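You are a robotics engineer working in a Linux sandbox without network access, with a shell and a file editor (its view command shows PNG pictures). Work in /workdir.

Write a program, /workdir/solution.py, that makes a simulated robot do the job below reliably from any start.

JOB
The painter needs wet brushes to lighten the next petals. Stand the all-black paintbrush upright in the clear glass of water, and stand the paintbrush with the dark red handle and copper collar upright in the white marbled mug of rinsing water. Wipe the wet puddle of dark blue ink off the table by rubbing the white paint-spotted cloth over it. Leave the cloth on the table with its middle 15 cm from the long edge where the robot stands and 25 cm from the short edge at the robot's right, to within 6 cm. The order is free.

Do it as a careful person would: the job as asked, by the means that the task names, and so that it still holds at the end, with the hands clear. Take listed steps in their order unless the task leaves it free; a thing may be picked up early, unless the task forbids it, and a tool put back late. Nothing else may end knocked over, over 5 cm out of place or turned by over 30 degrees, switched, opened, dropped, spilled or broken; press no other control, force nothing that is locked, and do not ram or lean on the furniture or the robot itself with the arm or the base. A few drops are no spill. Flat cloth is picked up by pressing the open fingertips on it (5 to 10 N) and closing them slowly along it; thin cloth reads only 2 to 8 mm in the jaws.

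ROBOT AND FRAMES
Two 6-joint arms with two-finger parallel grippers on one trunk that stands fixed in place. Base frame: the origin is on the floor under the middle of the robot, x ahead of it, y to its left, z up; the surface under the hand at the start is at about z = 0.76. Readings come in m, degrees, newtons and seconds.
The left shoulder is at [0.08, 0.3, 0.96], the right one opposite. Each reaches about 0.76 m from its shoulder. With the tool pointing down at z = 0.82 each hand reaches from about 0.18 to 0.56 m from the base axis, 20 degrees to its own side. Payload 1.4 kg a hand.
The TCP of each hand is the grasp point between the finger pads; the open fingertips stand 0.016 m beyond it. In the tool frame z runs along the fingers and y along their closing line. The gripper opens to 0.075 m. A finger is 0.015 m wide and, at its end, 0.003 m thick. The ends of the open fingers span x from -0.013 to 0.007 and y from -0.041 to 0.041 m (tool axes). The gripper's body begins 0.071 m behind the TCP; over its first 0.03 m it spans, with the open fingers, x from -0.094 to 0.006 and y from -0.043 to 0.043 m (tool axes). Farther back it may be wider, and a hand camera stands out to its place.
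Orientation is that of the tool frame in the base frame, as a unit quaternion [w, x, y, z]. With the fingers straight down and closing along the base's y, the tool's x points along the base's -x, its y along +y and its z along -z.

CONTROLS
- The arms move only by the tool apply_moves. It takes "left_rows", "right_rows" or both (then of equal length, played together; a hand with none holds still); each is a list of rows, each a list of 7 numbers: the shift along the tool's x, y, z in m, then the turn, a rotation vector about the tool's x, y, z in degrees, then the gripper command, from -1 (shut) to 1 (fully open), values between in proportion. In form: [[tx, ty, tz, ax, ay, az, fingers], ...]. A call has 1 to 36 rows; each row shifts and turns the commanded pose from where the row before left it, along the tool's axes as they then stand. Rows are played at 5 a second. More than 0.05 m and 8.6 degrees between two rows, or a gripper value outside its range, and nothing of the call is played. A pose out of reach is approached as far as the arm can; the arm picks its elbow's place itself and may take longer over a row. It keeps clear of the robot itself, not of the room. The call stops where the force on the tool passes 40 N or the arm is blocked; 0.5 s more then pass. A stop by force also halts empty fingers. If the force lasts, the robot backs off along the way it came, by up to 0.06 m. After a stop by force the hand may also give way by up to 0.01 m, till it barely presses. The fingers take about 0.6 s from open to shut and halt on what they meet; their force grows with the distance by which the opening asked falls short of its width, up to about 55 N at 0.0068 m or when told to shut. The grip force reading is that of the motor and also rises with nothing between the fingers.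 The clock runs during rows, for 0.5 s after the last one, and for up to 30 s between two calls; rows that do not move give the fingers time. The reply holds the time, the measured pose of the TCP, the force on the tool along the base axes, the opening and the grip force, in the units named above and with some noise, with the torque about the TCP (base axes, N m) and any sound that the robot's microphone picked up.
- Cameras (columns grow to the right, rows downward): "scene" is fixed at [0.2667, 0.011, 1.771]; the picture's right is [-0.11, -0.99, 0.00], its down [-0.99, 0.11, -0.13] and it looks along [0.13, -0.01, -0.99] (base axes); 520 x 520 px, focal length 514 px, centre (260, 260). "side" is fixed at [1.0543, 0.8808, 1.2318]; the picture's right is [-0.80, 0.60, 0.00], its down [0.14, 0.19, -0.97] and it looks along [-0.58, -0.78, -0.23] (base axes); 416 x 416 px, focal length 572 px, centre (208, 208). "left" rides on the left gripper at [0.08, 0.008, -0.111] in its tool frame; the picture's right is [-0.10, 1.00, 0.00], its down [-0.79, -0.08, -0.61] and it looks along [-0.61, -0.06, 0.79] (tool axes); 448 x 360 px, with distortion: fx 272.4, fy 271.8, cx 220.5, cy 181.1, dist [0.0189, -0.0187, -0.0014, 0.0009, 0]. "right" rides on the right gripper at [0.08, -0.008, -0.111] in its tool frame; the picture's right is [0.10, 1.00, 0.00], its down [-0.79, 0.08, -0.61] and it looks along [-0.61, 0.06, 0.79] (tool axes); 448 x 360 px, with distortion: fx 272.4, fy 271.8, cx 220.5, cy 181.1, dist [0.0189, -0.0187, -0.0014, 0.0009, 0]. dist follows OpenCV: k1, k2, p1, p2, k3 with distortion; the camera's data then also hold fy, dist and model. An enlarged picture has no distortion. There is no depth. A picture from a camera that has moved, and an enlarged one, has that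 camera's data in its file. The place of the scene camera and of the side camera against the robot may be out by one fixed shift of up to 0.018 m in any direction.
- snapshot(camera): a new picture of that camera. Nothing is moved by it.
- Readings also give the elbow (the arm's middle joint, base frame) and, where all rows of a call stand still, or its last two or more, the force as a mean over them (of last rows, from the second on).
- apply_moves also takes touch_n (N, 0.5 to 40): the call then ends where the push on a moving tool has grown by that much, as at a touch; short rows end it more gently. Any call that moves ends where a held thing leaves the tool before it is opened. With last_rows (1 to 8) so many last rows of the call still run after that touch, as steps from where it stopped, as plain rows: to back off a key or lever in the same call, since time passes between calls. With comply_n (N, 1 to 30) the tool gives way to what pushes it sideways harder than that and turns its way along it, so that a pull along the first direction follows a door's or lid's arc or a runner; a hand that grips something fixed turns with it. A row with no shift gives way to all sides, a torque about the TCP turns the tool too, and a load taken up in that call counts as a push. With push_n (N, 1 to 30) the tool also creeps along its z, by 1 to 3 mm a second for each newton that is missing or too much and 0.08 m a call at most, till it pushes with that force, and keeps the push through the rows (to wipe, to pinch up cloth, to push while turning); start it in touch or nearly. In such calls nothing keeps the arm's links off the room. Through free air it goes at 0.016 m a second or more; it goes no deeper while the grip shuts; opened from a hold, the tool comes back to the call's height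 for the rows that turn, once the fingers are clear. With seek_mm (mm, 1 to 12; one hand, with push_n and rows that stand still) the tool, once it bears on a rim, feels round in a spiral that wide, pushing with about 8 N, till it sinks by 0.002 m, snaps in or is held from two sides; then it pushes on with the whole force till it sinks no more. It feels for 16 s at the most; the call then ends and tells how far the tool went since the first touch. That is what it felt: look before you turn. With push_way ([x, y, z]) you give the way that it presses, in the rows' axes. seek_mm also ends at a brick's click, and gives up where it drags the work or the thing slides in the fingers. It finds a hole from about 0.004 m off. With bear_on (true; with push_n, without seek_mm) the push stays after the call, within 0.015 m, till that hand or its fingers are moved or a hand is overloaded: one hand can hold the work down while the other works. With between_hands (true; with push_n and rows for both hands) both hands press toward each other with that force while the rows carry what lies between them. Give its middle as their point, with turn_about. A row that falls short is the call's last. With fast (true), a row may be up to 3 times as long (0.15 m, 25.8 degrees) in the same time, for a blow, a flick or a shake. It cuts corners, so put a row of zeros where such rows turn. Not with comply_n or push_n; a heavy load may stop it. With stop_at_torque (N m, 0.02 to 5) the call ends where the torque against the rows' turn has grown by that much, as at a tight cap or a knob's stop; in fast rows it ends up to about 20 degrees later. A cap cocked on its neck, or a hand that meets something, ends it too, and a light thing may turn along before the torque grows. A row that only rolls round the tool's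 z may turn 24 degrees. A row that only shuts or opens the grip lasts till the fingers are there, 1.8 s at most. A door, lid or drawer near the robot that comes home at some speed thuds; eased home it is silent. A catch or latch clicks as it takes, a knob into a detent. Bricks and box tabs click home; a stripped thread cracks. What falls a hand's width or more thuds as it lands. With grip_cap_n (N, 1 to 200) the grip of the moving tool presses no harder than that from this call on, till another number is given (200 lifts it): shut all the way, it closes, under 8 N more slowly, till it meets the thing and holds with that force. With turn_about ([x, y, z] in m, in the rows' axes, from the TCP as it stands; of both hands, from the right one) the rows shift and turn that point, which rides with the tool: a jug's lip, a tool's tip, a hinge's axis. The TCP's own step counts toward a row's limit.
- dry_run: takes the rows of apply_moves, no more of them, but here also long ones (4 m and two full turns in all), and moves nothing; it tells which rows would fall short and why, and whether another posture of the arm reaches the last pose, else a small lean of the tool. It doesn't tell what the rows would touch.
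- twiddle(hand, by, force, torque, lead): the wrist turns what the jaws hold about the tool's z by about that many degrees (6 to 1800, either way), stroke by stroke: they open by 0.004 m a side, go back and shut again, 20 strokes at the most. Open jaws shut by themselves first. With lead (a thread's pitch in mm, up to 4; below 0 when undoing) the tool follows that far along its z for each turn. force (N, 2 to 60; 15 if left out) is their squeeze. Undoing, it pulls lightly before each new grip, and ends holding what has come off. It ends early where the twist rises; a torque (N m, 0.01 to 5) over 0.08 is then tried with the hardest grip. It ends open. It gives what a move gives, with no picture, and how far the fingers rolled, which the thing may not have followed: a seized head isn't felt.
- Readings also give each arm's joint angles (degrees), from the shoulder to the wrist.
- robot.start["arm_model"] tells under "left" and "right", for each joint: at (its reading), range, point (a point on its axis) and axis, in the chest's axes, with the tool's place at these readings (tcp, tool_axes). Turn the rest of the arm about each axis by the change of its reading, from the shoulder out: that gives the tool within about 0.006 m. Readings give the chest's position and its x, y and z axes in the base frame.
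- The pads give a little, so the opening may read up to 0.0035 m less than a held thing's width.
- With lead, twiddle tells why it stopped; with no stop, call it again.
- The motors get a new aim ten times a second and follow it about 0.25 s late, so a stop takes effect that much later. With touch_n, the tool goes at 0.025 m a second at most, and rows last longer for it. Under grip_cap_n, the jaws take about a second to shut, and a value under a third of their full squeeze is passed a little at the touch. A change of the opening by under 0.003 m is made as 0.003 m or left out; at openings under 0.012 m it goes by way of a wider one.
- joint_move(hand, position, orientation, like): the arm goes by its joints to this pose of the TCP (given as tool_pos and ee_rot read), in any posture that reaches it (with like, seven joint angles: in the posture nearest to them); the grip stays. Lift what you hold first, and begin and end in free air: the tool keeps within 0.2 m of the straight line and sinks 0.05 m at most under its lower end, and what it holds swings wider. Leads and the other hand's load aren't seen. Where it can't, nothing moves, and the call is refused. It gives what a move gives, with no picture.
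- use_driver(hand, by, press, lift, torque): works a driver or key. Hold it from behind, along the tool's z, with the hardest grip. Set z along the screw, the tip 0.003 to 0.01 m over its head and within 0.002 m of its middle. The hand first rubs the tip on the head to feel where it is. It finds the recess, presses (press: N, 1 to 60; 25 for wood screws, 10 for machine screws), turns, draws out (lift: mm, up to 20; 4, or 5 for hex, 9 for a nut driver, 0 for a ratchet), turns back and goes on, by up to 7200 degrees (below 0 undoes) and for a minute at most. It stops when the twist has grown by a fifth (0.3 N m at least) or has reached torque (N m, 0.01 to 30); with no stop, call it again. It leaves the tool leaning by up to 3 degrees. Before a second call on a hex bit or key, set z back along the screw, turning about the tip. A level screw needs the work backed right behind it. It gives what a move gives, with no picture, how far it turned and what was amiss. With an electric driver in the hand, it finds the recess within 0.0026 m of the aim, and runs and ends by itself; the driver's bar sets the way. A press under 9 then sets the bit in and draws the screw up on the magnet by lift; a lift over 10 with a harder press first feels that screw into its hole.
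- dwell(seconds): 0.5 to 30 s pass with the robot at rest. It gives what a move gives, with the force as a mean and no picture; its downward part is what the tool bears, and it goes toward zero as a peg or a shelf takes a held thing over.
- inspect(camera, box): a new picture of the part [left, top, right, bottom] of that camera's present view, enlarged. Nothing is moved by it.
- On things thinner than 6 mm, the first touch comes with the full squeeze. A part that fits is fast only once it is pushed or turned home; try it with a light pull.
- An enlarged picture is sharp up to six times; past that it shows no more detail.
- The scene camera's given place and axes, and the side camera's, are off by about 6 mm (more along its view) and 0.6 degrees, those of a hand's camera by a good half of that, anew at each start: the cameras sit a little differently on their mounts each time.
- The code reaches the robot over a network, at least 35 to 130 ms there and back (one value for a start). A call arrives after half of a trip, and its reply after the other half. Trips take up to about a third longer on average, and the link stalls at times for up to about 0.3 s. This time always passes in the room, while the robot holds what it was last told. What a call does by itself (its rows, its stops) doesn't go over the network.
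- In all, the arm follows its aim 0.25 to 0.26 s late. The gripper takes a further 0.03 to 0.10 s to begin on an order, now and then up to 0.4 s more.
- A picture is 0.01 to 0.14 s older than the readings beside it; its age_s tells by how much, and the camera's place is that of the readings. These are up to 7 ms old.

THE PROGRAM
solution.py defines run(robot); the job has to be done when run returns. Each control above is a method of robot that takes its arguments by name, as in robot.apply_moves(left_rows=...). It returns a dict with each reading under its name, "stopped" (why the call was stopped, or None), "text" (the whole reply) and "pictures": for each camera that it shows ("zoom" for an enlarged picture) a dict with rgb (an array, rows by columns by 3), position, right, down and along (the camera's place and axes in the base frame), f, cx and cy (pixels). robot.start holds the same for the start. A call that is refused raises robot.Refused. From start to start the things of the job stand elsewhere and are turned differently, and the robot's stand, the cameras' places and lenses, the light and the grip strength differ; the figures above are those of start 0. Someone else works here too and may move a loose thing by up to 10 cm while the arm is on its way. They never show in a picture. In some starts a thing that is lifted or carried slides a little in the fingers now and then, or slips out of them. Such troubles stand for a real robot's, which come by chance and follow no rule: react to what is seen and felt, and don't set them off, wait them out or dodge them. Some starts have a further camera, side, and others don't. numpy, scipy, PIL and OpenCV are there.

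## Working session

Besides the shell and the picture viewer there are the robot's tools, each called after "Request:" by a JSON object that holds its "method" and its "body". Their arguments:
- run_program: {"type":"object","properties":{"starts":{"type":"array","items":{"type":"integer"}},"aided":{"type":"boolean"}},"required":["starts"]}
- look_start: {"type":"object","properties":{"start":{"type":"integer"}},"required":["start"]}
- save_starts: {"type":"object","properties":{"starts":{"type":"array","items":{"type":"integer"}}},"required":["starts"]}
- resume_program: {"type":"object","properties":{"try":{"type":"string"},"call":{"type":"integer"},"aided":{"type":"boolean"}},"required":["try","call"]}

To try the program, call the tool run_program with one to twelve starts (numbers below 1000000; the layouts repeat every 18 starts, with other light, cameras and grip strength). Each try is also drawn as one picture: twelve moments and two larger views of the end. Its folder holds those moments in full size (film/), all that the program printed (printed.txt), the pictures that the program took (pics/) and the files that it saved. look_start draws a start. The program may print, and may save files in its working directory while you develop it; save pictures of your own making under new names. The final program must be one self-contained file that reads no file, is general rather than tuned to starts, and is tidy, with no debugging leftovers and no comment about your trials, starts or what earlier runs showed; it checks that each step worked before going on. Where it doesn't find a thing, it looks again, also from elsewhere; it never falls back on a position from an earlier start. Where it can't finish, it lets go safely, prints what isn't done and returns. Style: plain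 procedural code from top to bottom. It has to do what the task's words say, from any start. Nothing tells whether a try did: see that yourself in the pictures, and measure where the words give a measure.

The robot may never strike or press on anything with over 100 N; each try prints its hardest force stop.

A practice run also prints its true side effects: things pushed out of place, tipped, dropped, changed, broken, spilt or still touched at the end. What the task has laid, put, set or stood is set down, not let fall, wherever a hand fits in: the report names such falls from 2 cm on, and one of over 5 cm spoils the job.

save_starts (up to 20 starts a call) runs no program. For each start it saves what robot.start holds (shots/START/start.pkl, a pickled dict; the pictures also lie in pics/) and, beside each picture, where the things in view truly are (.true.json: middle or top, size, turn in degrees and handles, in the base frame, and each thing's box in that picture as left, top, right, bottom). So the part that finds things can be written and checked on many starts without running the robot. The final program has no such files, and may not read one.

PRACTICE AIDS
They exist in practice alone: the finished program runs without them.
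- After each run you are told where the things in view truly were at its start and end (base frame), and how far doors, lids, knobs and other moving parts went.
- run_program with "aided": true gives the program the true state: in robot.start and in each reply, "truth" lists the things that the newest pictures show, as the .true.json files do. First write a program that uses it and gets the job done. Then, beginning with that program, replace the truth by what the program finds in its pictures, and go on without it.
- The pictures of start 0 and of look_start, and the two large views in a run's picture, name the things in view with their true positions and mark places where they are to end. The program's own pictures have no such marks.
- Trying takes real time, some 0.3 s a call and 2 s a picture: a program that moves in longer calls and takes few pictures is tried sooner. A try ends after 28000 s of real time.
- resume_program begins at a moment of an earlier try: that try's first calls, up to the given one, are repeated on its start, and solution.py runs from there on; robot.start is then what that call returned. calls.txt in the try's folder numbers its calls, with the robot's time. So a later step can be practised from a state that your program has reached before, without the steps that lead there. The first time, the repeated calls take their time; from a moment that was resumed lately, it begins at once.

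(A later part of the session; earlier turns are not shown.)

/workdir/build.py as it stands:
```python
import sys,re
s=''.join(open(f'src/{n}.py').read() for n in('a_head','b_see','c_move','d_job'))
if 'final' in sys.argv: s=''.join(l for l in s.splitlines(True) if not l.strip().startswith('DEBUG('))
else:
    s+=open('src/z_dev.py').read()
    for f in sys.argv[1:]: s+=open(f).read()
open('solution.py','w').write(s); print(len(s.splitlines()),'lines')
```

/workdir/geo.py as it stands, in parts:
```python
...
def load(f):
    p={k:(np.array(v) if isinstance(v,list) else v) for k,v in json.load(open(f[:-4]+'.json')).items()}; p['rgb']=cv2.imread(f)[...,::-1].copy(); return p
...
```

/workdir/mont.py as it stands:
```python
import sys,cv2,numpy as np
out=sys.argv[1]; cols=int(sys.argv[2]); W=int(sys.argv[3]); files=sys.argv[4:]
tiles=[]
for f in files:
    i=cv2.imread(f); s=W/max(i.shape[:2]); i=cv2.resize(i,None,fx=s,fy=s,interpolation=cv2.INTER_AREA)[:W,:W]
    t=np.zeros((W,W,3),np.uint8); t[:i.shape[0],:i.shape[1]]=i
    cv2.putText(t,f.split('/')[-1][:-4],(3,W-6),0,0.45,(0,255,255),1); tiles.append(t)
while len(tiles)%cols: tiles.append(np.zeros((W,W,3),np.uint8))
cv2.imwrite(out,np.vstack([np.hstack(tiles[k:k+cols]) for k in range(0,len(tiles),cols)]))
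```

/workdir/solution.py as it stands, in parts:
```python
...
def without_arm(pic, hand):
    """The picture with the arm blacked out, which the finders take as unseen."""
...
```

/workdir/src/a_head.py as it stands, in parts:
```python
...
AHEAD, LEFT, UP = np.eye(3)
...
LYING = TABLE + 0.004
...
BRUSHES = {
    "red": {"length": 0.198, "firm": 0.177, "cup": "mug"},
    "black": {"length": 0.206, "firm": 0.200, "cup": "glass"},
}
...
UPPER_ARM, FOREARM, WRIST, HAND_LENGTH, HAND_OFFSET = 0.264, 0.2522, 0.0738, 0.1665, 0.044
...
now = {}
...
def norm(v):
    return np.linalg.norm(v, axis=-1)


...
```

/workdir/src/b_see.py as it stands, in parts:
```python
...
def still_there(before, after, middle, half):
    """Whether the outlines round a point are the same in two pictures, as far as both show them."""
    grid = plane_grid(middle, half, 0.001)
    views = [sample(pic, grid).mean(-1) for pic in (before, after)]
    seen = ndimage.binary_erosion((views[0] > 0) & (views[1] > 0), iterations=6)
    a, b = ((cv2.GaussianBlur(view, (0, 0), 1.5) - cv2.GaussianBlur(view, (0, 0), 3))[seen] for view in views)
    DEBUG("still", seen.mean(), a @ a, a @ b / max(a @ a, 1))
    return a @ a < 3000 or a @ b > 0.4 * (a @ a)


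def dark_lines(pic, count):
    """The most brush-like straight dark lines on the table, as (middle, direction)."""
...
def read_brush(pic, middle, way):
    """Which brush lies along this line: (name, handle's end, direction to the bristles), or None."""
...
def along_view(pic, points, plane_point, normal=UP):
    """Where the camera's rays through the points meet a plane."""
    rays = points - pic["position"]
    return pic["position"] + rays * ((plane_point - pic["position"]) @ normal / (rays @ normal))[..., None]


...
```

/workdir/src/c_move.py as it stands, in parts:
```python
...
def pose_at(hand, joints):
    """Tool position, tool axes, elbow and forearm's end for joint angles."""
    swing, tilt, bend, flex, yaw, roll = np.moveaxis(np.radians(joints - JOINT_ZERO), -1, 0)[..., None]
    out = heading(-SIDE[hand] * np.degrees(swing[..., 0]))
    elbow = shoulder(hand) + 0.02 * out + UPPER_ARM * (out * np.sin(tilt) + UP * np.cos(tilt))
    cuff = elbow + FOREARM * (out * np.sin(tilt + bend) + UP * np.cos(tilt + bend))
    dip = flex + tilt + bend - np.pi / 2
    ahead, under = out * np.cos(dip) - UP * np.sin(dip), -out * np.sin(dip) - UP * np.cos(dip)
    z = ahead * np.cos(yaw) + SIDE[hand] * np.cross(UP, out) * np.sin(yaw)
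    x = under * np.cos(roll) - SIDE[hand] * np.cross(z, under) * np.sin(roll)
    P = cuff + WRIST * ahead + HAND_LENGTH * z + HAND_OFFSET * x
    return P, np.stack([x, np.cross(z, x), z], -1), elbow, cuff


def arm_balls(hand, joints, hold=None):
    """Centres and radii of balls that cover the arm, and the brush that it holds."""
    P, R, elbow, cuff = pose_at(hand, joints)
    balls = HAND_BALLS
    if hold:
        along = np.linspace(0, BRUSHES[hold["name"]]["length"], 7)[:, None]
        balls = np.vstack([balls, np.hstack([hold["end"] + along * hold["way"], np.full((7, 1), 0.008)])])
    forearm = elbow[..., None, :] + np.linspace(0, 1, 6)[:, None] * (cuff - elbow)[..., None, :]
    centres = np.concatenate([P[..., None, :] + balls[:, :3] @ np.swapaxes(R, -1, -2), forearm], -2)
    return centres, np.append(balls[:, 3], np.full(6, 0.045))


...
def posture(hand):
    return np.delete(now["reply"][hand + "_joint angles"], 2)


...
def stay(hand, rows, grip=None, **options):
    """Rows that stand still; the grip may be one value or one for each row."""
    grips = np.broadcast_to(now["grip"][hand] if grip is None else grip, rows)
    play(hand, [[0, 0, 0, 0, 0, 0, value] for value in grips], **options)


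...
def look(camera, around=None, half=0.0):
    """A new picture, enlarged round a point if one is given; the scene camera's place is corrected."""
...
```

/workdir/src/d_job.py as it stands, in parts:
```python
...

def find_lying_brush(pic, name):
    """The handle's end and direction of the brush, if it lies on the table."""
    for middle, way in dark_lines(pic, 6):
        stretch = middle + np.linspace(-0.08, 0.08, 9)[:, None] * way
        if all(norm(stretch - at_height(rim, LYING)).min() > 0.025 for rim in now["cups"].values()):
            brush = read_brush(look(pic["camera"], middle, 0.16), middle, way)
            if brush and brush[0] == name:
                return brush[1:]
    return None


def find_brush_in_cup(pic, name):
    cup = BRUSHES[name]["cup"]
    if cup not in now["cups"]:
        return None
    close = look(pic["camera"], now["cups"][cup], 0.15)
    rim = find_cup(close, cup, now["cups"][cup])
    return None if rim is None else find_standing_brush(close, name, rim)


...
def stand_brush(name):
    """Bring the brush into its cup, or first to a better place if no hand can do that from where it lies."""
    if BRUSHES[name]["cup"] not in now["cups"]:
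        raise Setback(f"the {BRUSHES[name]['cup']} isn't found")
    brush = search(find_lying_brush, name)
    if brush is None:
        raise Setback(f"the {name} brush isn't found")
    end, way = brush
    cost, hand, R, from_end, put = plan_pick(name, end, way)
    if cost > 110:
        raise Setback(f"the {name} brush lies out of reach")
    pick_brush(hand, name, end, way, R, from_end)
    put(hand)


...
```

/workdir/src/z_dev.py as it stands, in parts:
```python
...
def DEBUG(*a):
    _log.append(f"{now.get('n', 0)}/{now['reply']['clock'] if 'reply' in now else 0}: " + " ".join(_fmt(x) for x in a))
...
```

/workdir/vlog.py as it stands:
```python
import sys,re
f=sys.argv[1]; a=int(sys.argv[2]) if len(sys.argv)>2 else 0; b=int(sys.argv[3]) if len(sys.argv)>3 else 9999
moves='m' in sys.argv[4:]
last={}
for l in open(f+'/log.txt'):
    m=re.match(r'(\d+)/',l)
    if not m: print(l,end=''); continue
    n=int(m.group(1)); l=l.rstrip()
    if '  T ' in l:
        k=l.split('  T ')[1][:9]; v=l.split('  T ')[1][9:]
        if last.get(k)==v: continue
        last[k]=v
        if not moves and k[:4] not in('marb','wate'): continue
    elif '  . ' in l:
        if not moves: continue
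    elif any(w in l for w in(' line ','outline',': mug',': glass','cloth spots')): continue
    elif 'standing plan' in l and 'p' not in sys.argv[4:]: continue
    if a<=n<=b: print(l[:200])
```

View /workdir/tmp/m.png

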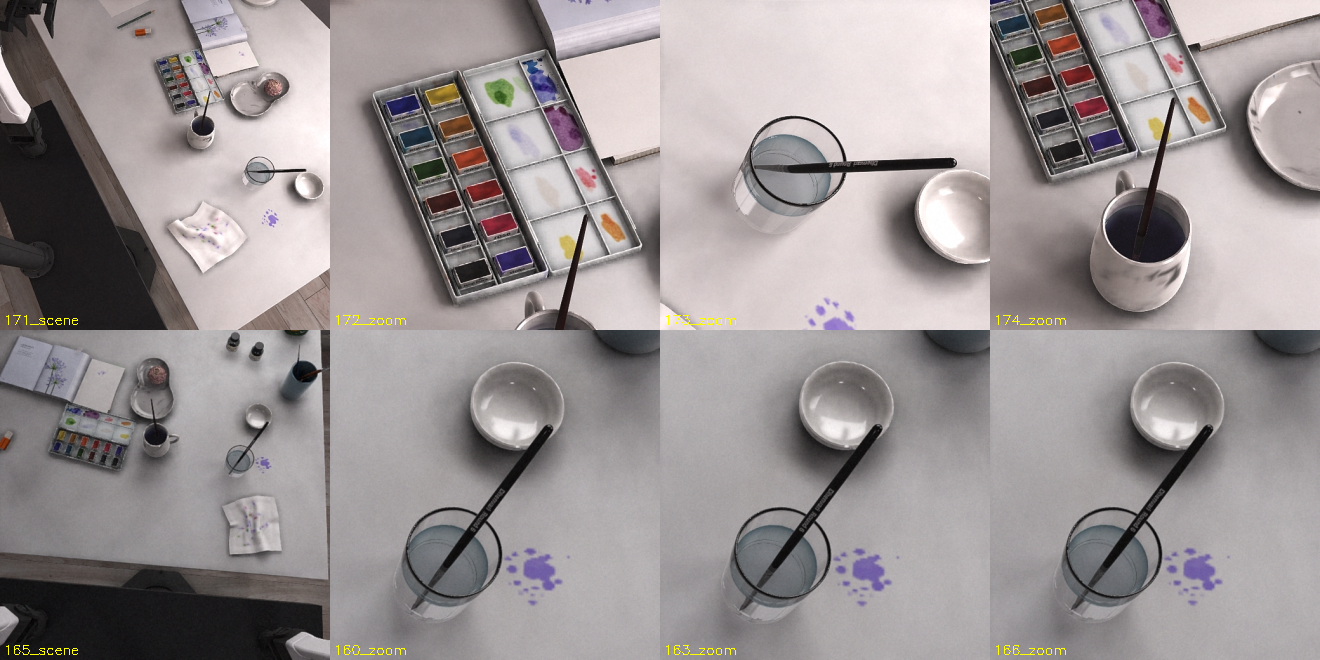

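```bash
cd /workdir && python3 - <<'E'
p='src/d_job.py'; s=open(p).read()
old=s[s.index('    for middle, way in dark_lines'):s.index('def find_brush_in_cup')]
new='''    mouths = [along_view(pic, now["cups"][BRUSHES[other]["cup"]], LYING * UP) for other in now["released"]]
    for middle, way in dark_lines(pic, 6):
        brush = read_brush(look(pic["camera"], middle, 0.16), middle, way)
        if brush and brush[0] == name and all(norm(shaft_of(*brush) - mouth).min() > 0.04 for mouth in mouths):
            return brush[1:]
    return None


'''
s=s.replace(old,new)
s=s.replace('''def find_lying_brush(pic, name):
    """The handle's end and direction of the brush, if it lies on the table."""''','''def shaft_of(name, end, way):
    return end + np.linspace(0, BRUSHES[name]["length"], 21)[:, None] * way


def find_lying_brush(pic, name):
    """The handle's end and direction of the brush, if it lies on the table and doesn't come out of a cup."""''')
s=s.replace('''    if brush is None:
        return False
    shaft = brush[0] + np.linspace(0, BRUSHES[name]["length"], 20)[:, None] * brush[1]
    return any(norm(shaft - place).min() < 0.135 for place in now["keep_free"])''','''    return brush is not None and any(norm(shaft_of(name, *brush) - place).min() < 0.135 for place in now["keep_free"])''')
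open(p,'w').write(s)
E
grep -n still runs/016_start606/log.txt; ls runs/016_start606/pics | grep png | tr '\n' ' '
```

```text
55:37/69.5: still 0.724 5.2e+05 0.945
57:39/72.3: still 0.393 2.56e+05 0.6
85:66/110.0: still 0.205 4.63e+05 0.487
141:106/209.8: still 0.771 8.61e+05 1
144:109/213.1: still 0.598 4.94e+05 0.989
000_left.png 000_right.png 000_scene.png 000_side.png 010_scene.png 013_right.png 019_scene.png 021_scene.png 022_zoom.png 023_zoom.png 027_right.png 029_right.png 041_zoom.png 045_zoom.png 048_zoom.png 067_scene.png 068_zoom.png 069_zoom.png 070_zoom.png 071_zoom.png 072_zoom.png 073_zoom.png 074_zoom.png 075_zoom.png 080_zoom.png 108_scene.png 109_zoom.png 110_zoom.png 114_right.png 116_right.png 125_zoom.png 129_zoom.png 132_zoom.png 148_scene.png 149_zoom.png 150_zoom.png 151_zoom.png 152_zoom.png 153_zoom.png 154_zoom.png 155_zoom.png 
```

```bash
cd /workdir && cat > tmp/t.py <<'E'
import sys,json,re; sys.path.insert(0,'.')
from solution import *
import solution as S
from geo import load
d='runs/016_start606/'
L=open(d+'log.txt').read().splitlines()
out=[]
for f,n in (('075',None),('080',65),('048',38)):
    p=load(d+f'pics/{f}_zoom.png'); im=p['rgb'].copy()
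    if n:
        l=[x for x in L if x.startswith(f'{n}/') and '  . ' in x][0]
        j=np.array(re.findall(r'\[(.*?)\]',l)[1].split(),float); now['reply']={'right_joint angles':j,'clock':0}
        sh=np.array(re.findall(r'\[(.*?)\]',[x for x in L if 'shift' in x][0])[0].split(),float); p['position']=p['position']+sh
        m=without_arm(p,'right')['rgb'].max(-1)==0; im[m,0]=im[m,0]//2+120
    out.append(cv2.resize(im,(420,420)))
cv2.imwrite('tmp/m.png',np.hstack(out)[...,::-1])
E
python3 tmp/t.py
```

```text
(no output)
```

View /workdir/tmp/m.png

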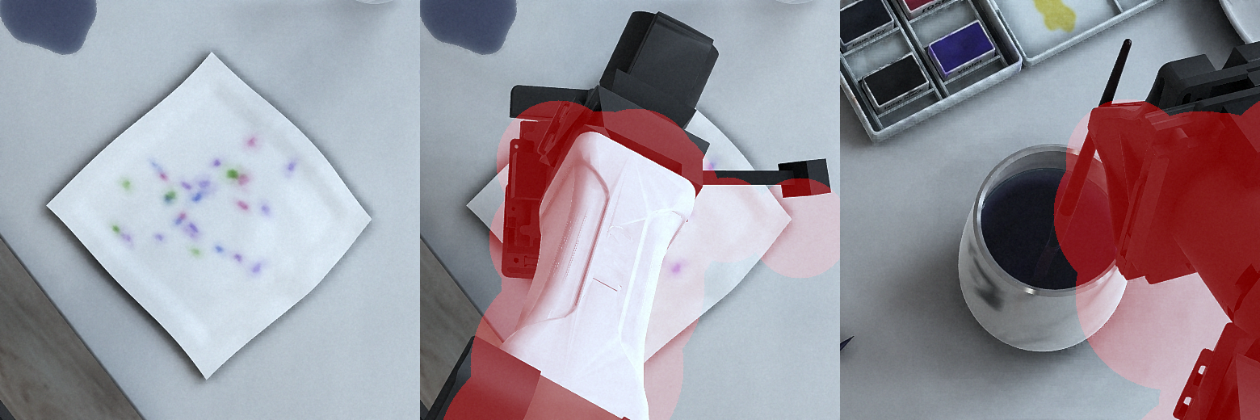

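```bash
cd /workdir && python3 - <<'E'
p='src/c_move.py'; s=open(p).read()
s=s.replace('''    """Tool position, tool axes, elbow and forearm's end for joint angles."""''','''    """Tool position, tool axes, elbow, forearm's end and wrist motor for joint angles."""''')
s=s.replace("-1), elbow, cuff\n","-1), elbow, cuff, cuff + WRIST * ahead - 0.07 * under\n")
s=s.replace("P, R, elbow, cuff = pose_at(hand, joints)","P, R, elbow, cuff, motor = pose_at(hand, joints)")
s=s.replace('''    centres = np.concatenate([P[..., None, :] + balls[:, :3] @ np.swapaxes(R, -1, -2), forearm], -2)
    return centres, np.append(balls[:, 3], np.full(6, 0.045))''','''    on_tool = P[..., None, :] + balls[:, :3] @ np.swapaxes(R, -1, -2)
    return np.concatenate([on_tool, forearm, motor[..., None, :]], -2), np.append(balls[:, 3], np.full(7, 0.045))''')
open(p,'w').write(s)
p='src/b_see.py'; s=open(p).read()
s=s.replace("a @ b > 0.4 * (a @ a)","a @ b > 0.3 * (a @ a)")
open(p,'w').write(s)
E
python3 build.py; python3 tmp/t.py
cat > tmp/hook_drop.py <<'E'

# forced slips: open the jaws for a moment at a chosen point of each brush's first carry
_travel, _drops = travel, set()
def travel(hand, goal, grip=None):
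    hold = now["hold"].get(hand)
    if hold and hold["name"] not in _drops:
        _drops.add(hold["name"])
        rng = np.random.default_rng(int(abs(now["robot"].start["pictures"]["scene"]["position"][0]) * 1e6) + len(_drops))
        share = rng.uniform(0.25, 1.0)
        start = posture(hand)
        _travel(hand, start + share * (goal - start))
        DEBUG("FORCED DROP", hold["name"], share)
        stay(hand, 1, grip=-0.4)
        stay(hand, 3, grip=-1)
    _travel(hand, goal, grip)
E
python3 build.py tmp/hook_drop.py
```

```text
1226 lines
1241 lines
```

View /workdir/tmp/m.png

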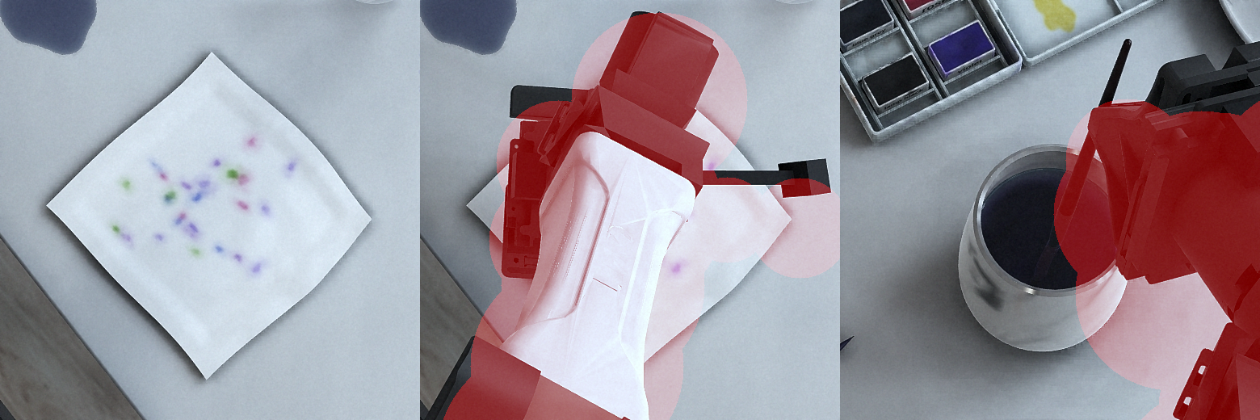

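Request:
{"method": "run_program", "body": {"starts": [0,2,5,7], "aided": true}}

```text
start 0: the program ran to its end; ended at 561 s after 324 calls; force stops 0; side effects: none; picture: runs/017_start0/film.png
truly, at the start (base frame, m): black round brush middle [0.326, 0.07, 0.764], turned -90.0 degrees; water glass middle [0.592, -0.152, 0.806], turned -117.0 degrees; dark red round brush middle [0.371, 0.0, 0.764], turned -90.0 degrees; marbled mug middle [0.533, 0.047, 0.807], turned -2.0 degrees; blotting cloth middle [0.363, -0.272, 0.763], its own corners [[0.271, -0.193, 0.763], [0.284, -0.36, 0.763], [0.45, -0.349, 0.766], [0.438, -0.183, 0.763]], 100% lying open; white table top [0.725, 0.25, 0.76], turned -90.0 degrees; sap green paint pan middle [0.558, 0.276, 0.766], turned -101.0 degrees; burnt sienna paint pan middle [0.551, 0.238, 0.766], turned -101.0 degrees; turquoise paint pan middle [0.566, 0.314, 0.766], turned -101.0 degrees; blue grey paint pan middle [0.544, 0.2, 0.766], turned -101.0 degrees; ultramarine paint pan middle [0.573, 0.351, 0.766], turned -101.0 degrees; folding palette middle [0.574, 0.253, 0.766], turned -101.0 degrees; lamp black paint pan middle [0.537, 0.162, 0.766], turned -101.0 degrees; orange paint pan middle [0.597, 0.269, 0.766], turned -101.0 degrees; scarlet paint pan middle [0.59, 0.231, 0.766], turned -101.0 degrees; yellow ochre paint pan middle [0.604, 0.306, 0.766], turned -101.0 degrees
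truly, at the end (base frame, m): black round brush middle [0.362, 0.163, 0.765], turned -93.0 degrees; water glass middle [0.592, -0.152, 0.806], turned -117.0 degrees; dark red round brush middle [0.763, 0.063, 0.775], turned 116.0 degrees; marbled mug middle [0.533, 0.047, 0.807], turned -2.0 degrees; blotting cloth middle [0.385, -0.247, 0.769], its own corners [[0.285, -0.188, 0.765], [0.322, -0.296, 0.763], [0.464, -0.33, 0.767], [0.442, -0.177, 0.763]], 69% lying open; white table top [0.725, 0.25, 0.76], turned -90.0 degrees
truly, parts that move: brush tuft turns from 0 (shut) to 75 (open) degrees: -0 at the start, -0.1 to 0.3 on the way, -0.1 at the end; brush tuft turns from 0 (shut) to 75 (open) degrees: 0 at the start, 0 to 0 on the way, 0 at the end; brush tuft turns from 0 (shut) to 75 (open) degrees: -0 at the start, -0 to -0 on the way, -0 at the end; brush tuft turns from 0 (shut) to 75 (open) degrees: 0 at the start, 0 to 0 on the way, 0 at the end; brush tuft turns from 0 (shut) to 75 (open) degrees: 0 at the start, 0 to 0 on the way, 0 at the end; brush tuft turns from 0 (shut) to 75 (open) degrees: -0.1 at the start, -0.1 to -0.1 on the way, -0.1 at the end; brush tuft turns from 0 (shut) to 75 (open) degrees: 0 at the start, 0 to 0 on the way, -0 at the end
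the brush slipped out of the fingers
the red brush isn't found
the red brush isn't found
the red brush isn't found
the red brush isn't found
the red brush isn't found
the brush slipped out of the fingers
the black brush isn't found
the black brush isn't found
the black brush isn't found
the black brush isn't found
the right hand didn't get to its place
Not done: standing the red brush in the mug
Not done: standing the black brush in the glass

start 2: the program ran to its end; ended at 400 s after 268 calls; force stops 0; side effects: none; picture: runs/017_start2/film.png
truly, at the start (base frame, m): black round brush middle [0.376, 0.12, 0.764], turned -90.0 degrees; water glass middle [0.66, -0.13, 0.806], turned 169.0 degrees; dark red round brush middle [0.421, 0.05, 0.764], turned -90.0 degrees; marbled mug middle [0.604, 0.06, 0.807], turned 23.0 degrees; blotting cloth middle [0.413, -0.222, 0.763], its own corners [[0.321, -0.143, 0.763], [0.334, -0.31, 0.763], [0.5, -0.299, 0.766], [0.488, -0.133, 0.763]], 100% lying open; brush tuft middle [0.476, 0.12, 0.764], turned to -0.0 degrees (shut 0.0, open 75.0); blue grey paint pan middle [0.594, 0.25, 0.766], turned -101.0 degrees; burnt sienna paint pan middle [0.601, 0.288, 0.766], turned -101.0 degrees; lamp black paint pan middle [0.587, 0.212, 0.766], turned -101.0 degrees; sap green paint pan middle [0.608, 0.326, 0.766], turned -101.0 degrees; turquoise paint pan middle [0.616, 0.364, 0.766], turned -101.0 degrees; folding palette middle [0.624, 0.303, 0.766], turned -101.0 degrees; rose paint pan middle [0.632, 0.243, 0.766], turned -101.0 degrees; scarlet paint pan middle [0.64, 0.281, 0.766], turned -101.0 degrees; violet paint pan middle [0.625, 0.205, 0.766], turned -101.0 degrees; orange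 paint pan middle [0.647, 0.319, 0.766], turned -101.0 degrees
truly, at the end (base frame, m): black round brush middle [0.535, 0.064, 0.765], turned -166.0 degrees; water glass middle [0.66, -0.13, 0.806], turned 169.0 degrees; dark red round brush middle [0.681, 0.02, 0.764], turned -33.0 degrees; marbled mug middle [0.604, 0.06, 0.807], turned 23.0 degrees; blotting cloth middle [0.441, -0.186, 0.769], its own corners [[0.38, -0.092, 0.765], [0.37, -0.257, 0.763], [0.53, -0.256, 0.766], [0.47, -0.108, 0.763]], 76% lying open
truly, parts that move: brush tuft turns from 0 (shut) to 75 (open) degrees: -0 at the start, -0.1 to 0.3 on the way, 0.3 at the end; brush tuft turns from 0 (shut) to 75 (open) degrees: 0 at the start, 0 to 0 on the way, 0 at the end; brush tuft turns from 0 (shut) to 75 (open) degrees: -0 at the start, -0 to -0 on the way, -0 at the end; brush tuft turns from 0 (shut) to 75 (open) degrees: -0 at the start, -0 to -0 on the way, 0 at the end; brush tuft turns from 0 (shut) to 75 (open) degrees: -0 at the start, -0 to -0 on the way, -0 at the end; brush tuft turns from 0 (shut) to 75 (open) degrees: -0 at the start, -0 to -0 on the way, -0 at the end; brush tuft turns from 0 (shut) to 75 (open) degrees: 0 at the start, 0 to 0 on the way, 0 at the end; palette lid turns from 0 (shut) to 180 (open) degrees: 180 at the start, 180 to 180 on the way, 180 at the end
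the brush slipped out of the fingers
the red brush isn't found
the red brush isn't found
the red brush isn't found
the red brush isn't found
the red brush isn't found
the brush slipped out of the fingers
the black brush lies out of reach
the black brush lies out of reach
the black brush lies out of reach
the black brush lies out of reach
the black brush lies out of reach
Not done: standing the red brush in the mug
Not done: standing the black brush in the glass

start 5: the program ran to its end; ended at 238 s after 137 calls; force stops 0; side effects: brush red was dropped, not set down; picture: runs/017_start5/film.png
truly, at the start (base frame, m): black round brush middle [0.276, 0.07, 0.764], turned -90.0 degrees; water glass middle [0.51, -0.159, 0.806], turned -172.0 degrees; dark red round brush middle [0.321, 0.0, 0.764], turned -90.0 degrees; marbled mug middle [0.493, 0.022, 0.807], turned 112.0 degrees; blotting cloth middle [0.313, -0.272, 0.763], its own corners [[0.221, -0.193, 0.763], [0.234, -0.36, 0.763], [0.4, -0.349, 0.766], [0.388, -0.183, 0.763]], 100% lying open; white table top [0.675, 0.25, 0.76], turned -90.0 degrees; sap green paint pan middle [0.508, 0.276, 0.766], turned -101.0 degrees; turquoise paint pan middle [0.516, 0.314, 0.766], turned -101.0 degrees; burnt sienna paint pan middle [0.501, 0.238, 0.766], turned -101.0 degrees; ultramarine paint pan middle [0.523, 0.351, 0.766], turned -101.0 degrees; folding palette middle [0.524, 0.253, 0.766], turned -101.0 degrees; blue grey paint pan middle [0.494, 0.2, 0.766], turned -101.0 degrees; orange paint pan middle [0.547, 0.269, 0.766], turned -101.0 degrees; yellow ochre paint pan middle [0.554, 0.306, 0.766], turned -101.0 degrees; scarlet paint pan middle [0.54, 0.231, 0.766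], turned -101.0 degrees; lamp black paint pan middle [0.487, 0.162, 0.766], turned -101.0 degrees
truly, at the end (base frame, m): black round brush middle [0.655, -0.005, 0.781], turned 111.0 degrees; water glass middle [0.51, -0.159, 0.806], turned -172.0 degrees; dark red round brush middle [0.705, -0.03, 0.764], turned 111.0 degrees; marbled mug middle [0.493, 0.022, 0.807], turned 112.0 degrees; blotting cloth middle [0.331, -0.247, 0.769], its own corners [[0.259, -0.16, 0.769], [0.272, -0.321, 0.763], [0.422, -0.312, 0.765], [0.376, -0.168, 0.763]], 74% lying open; white table top [0.675, 0.25, 0.76], turned -90.0 degrees; eraser middle [0.53, 0.52, 0.766], turned -20.0 degrees; ultramarine paint pan middle [0.523, 0.351, 0.766], turned -101.0 degrees
truly, parts that move: brush tuft turns from 0 (shut) to 75 (open) degrees: 0 at the start, 0 to 0.4 on the way, 0.3 at the end; brush tuft turns from 0 (shut) to 75 (open) degrees: 0 at the start, 0 to 0 on the way, 0 at the end; brush tuft turns from 0 (shut) to 75 (open) degrees: -0 at the start, -0 to -0 on the way, -0 at the end; brush tuft turns from 0 (shut) to 75 (open) degrees: 0 at the start, 0 to 0 on the way, 0 at the end; brush tuft turns from 0 (shut) to 75 (open) degrees: 0 at the start, 0 to 0 on the way, 0 at the end; brush tuft turns from 0 (shut) to 75 (open) degrees: -0 at the start, -0 to -0 on the way, -0 at the end; brush tuft turns from 0 (shut) to 75 (open) degrees: -0 at the start, -0 to -0 on the way, -0 at the end; palette lid turns from 0 (shut) to 180 (open) degrees: 180 at the start, 180 to 180 on the way, 180 at the end
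the brush slipped out of the fingers
the red brush lies out of reach
the red brush lies out of reach
the red brush lies out of reach
the red brush lies out of reach
the red brush lies out of reach
the brush slipped out of the fingers
the black brush lies out of reach
the black brush lies out of reach
the black brush lies out of reach
the black brush lies out of reach
the black brush lies out of reach
Not done: standing the red brush in the mug
Not done: standing the black brush in the glass

start 7: the program ran to its end; ended at 429 s after 279 calls; force stops 0; side effects: none; picture: runs/017_start7/film.png
truly, at the start (base frame, m): black round brush middle [0.326, 0.17, 0.764], turned -90.0 degrees; water glass middle [0.681, -0.044, 0.806], turned 174.0 degrees; dark red round brush middle [0.371, 0.1, 0.764], turned -90.0 degrees; marbled mug middle [0.554, 0.052, 0.807], turned 10.0 degrees; blotting cloth middle [0.363, -0.172, 0.763], its own corners [[0.271, -0.093, 0.763], [0.284, -0.26, 0.763], [0.45, -0.249, 0.766], [0.438, -0.083, 0.763]], 100% lying open; white table top [0.725, 0.35, 0.76], turned -90.0 degrees; brush tuft middle [0.426, 0.17, 0.764], turned to -0.0 degrees (shut 0.0, open 75.0); lamp black paint pan middle [0.537, 0.262, 0.766], turned -101.0 degrees; blue grey paint pan middle [0.544, 0.3, 0.766], turned -101.0 degrees; burnt sienna paint pan middle [0.551, 0.338, 0.766], turned -101.0 degrees; sap green paint pan middle [0.558, 0.376, 0.766], turned -101.0 degrees; violet paint pan middle [0.575, 0.255, 0.766], turned -101.0 degrees; rose paint pan middle [0.582, 0.293, 0.766], turned -101.0 degrees; folding palette middle [0.574, 0.353, 0.766], turned -101.0 degrees; scarlet paint pan middle [0.59, 0.331, 0.766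], turned -101.0 degrees; turquoise paint pan middle [0.566, 0.414, 0.766], turned -101.0 degrees
truly, at the end (base frame, m): black round brush middle [0.606, 0.1, 0.765], turned -27.0 degrees; water glass middle [0.681, -0.044, 0.806], turned 174.0 degrees; dark red round brush middle [0.62, 0.017, 0.764], turned 131.0 degrees; marbled mug middle [0.554, 0.052, 0.807], turned 10.0 degrees; blotting cloth middle [0.382, -0.148, 0.767], its own corners [[0.302, -0.065, 0.764], [0.314, -0.231, 0.763], [0.479, -0.213, 0.766], [0.418, -0.063, 0.763]], 87% lying open; white table top [0.725, 0.35, 0.76], turned -90.0 degrees; ultramarine paint pan middle [0.573, 0.451, 0.766], turned -101.0 degrees; turquoise paint pan middle [0.566, 0.414, 0.766], turned -101.0 degrees
truly, parts that move: brush tuft turns from 0 (shut) to 75 (open) degrees: -0 at the start, -0 to 0.2 on the way, 0.2 at the end; brush tuft turns from 0 (shut) to 75 (open) degrees: 0 at the start, 0 to 0 on the way, 0 at the end; brush tuft turns from 0 (shut) to 75 (open) degrees: -0 at the start, -0 to -0 on the way, -0 at the end; brush tuft turns from 0 (shut) to 75 (open) degrees: -0 at the start, -0 to -0 on the way, -0 at the end; brush tuft turns from 0 (shut) to 75 (open) degrees: -0 at the start, -0 to -0 on the way, -0 at the end; brush tuft turns from 0 (shut) to 75 (open) degrees: 0 at the start, 0 to 0 on the way, 0 at the end; brush tuft turns from 0 (shut) to 75 (open) degrees: 0 at the start, 0 to 0 on the way, 0 at the end; brush tuft turns from 0 (shut) to 75 (open) degrees: 0 at the start, 0 to 0 on the way, 0 at the end
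the brush slipped out of the fingers
the red brush lies out of reach
the red brush lies out of reach
the red brush lies out of reach
the red brush lies out of reach
the red brush lies out of reach
the brush slipped out of the fingers
the black brush isn't found
the black brush isn't found
the black brush isn't found
the black brush isn't found
the black brush isn't found
Not done: standing the red brush in the mug
Not done: standing the black brush in the glass
```

```bash
cd /workdir && python3 mont.py tmp/m.png 2 520 $(for s in 0 2 5 7; do ls runs/017_start$s/pics/*_scene.png | tail -1; done); for s in 0 2 5 7; do python3 vlog.py runs/017_start$s 0 999 m | grep -B3 -A4 FORCED | grep -e FORCED -e 'T dark' -e 'T black' | cut -c1-90; done; python3 build.py
```

```text
29/55.4:   T dark red  (0.353 -0.008 0.862) -106 91
30/57.0:   T dark red  (0.587 -0.042 0.967) 155 163
30/64.2: FORCED DROP red 0.95
31/64.2:   T dark red  (0.763 0.063 0.775) 116 85
205/349.1:   T black rou (0.443 0.052 0.873) -157 117
206/351.2:   T black rou (0.444 0.048 0.857) -156 117
206/352.1: FORCED DROP black 0.319
207/352.1:   T black rou (0.443 0.049 0.765) -144 90
30/57.8:   T dark red  (0.634 -0.021 0.938) 134 156
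31/62.9:   T dark red  (0.638 -0.019 0.928) 134 156
31/63.6: FORCED DROP red 0.847
32/63.6:   T dark red  (0.679 0.021 0.764) -33 89
33/65.4:   T dark red  (0.681 0.02 0.764) -33 89
218/353.8:   T black rou (0.54 0.061 0.886) 174 137
219/358.8:   T black rou (0.54 0.061 0.869) 175 136
219/359.6: FORCED DROP black 0.533
220/359.6:   T black rou (0.535 0.064 0.765) -166 90
30/58.1:   T dark red  (0.629 -0.06 0.999) 138 168
31/65.4:   T dark red  (0.626 -0.06 0.983) 139 166
31/66.3: FORCED DROP red 0.99
32/66.3:   T dark red  (0.703 -0.027 0.764) 112 89
112/196.3:   T black rou (0.292 0.064 0.86) -98 91
113/197.8:   T black rou (0.606 -0.11 0.995) 140 160
113/205.3: FORCED DROP black 0.904
114/205.3:   T black rou (0.654 -0.001 0.782) -24 81
114/205.3:   T dark red  (0.704 -0.027 0.764) 112 90
30/58.2:   T dark red  (0.547 -0.04 0.955) 134 161
31/64.7:   T dark red  (0.549 -0.045 0.939) 134 160
31/65.5: FORCED DROP red 0.913
32/65.5:   T dark red  (0.62 0.017 0.764) 131 89
137/216.0:   T black rou (0.305 0.179 0.871) 90 91
138/217.6:   T black rou (0.66 0.037 0.906) -118 150
138/225.5: FORCED DROP black 0.715
139/225.5:   T black rou (0.62 0.092 0.765) 148 90
140/226.5:   T black rou (0.606 0.1 0.765) -27 90
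1226 lines
```

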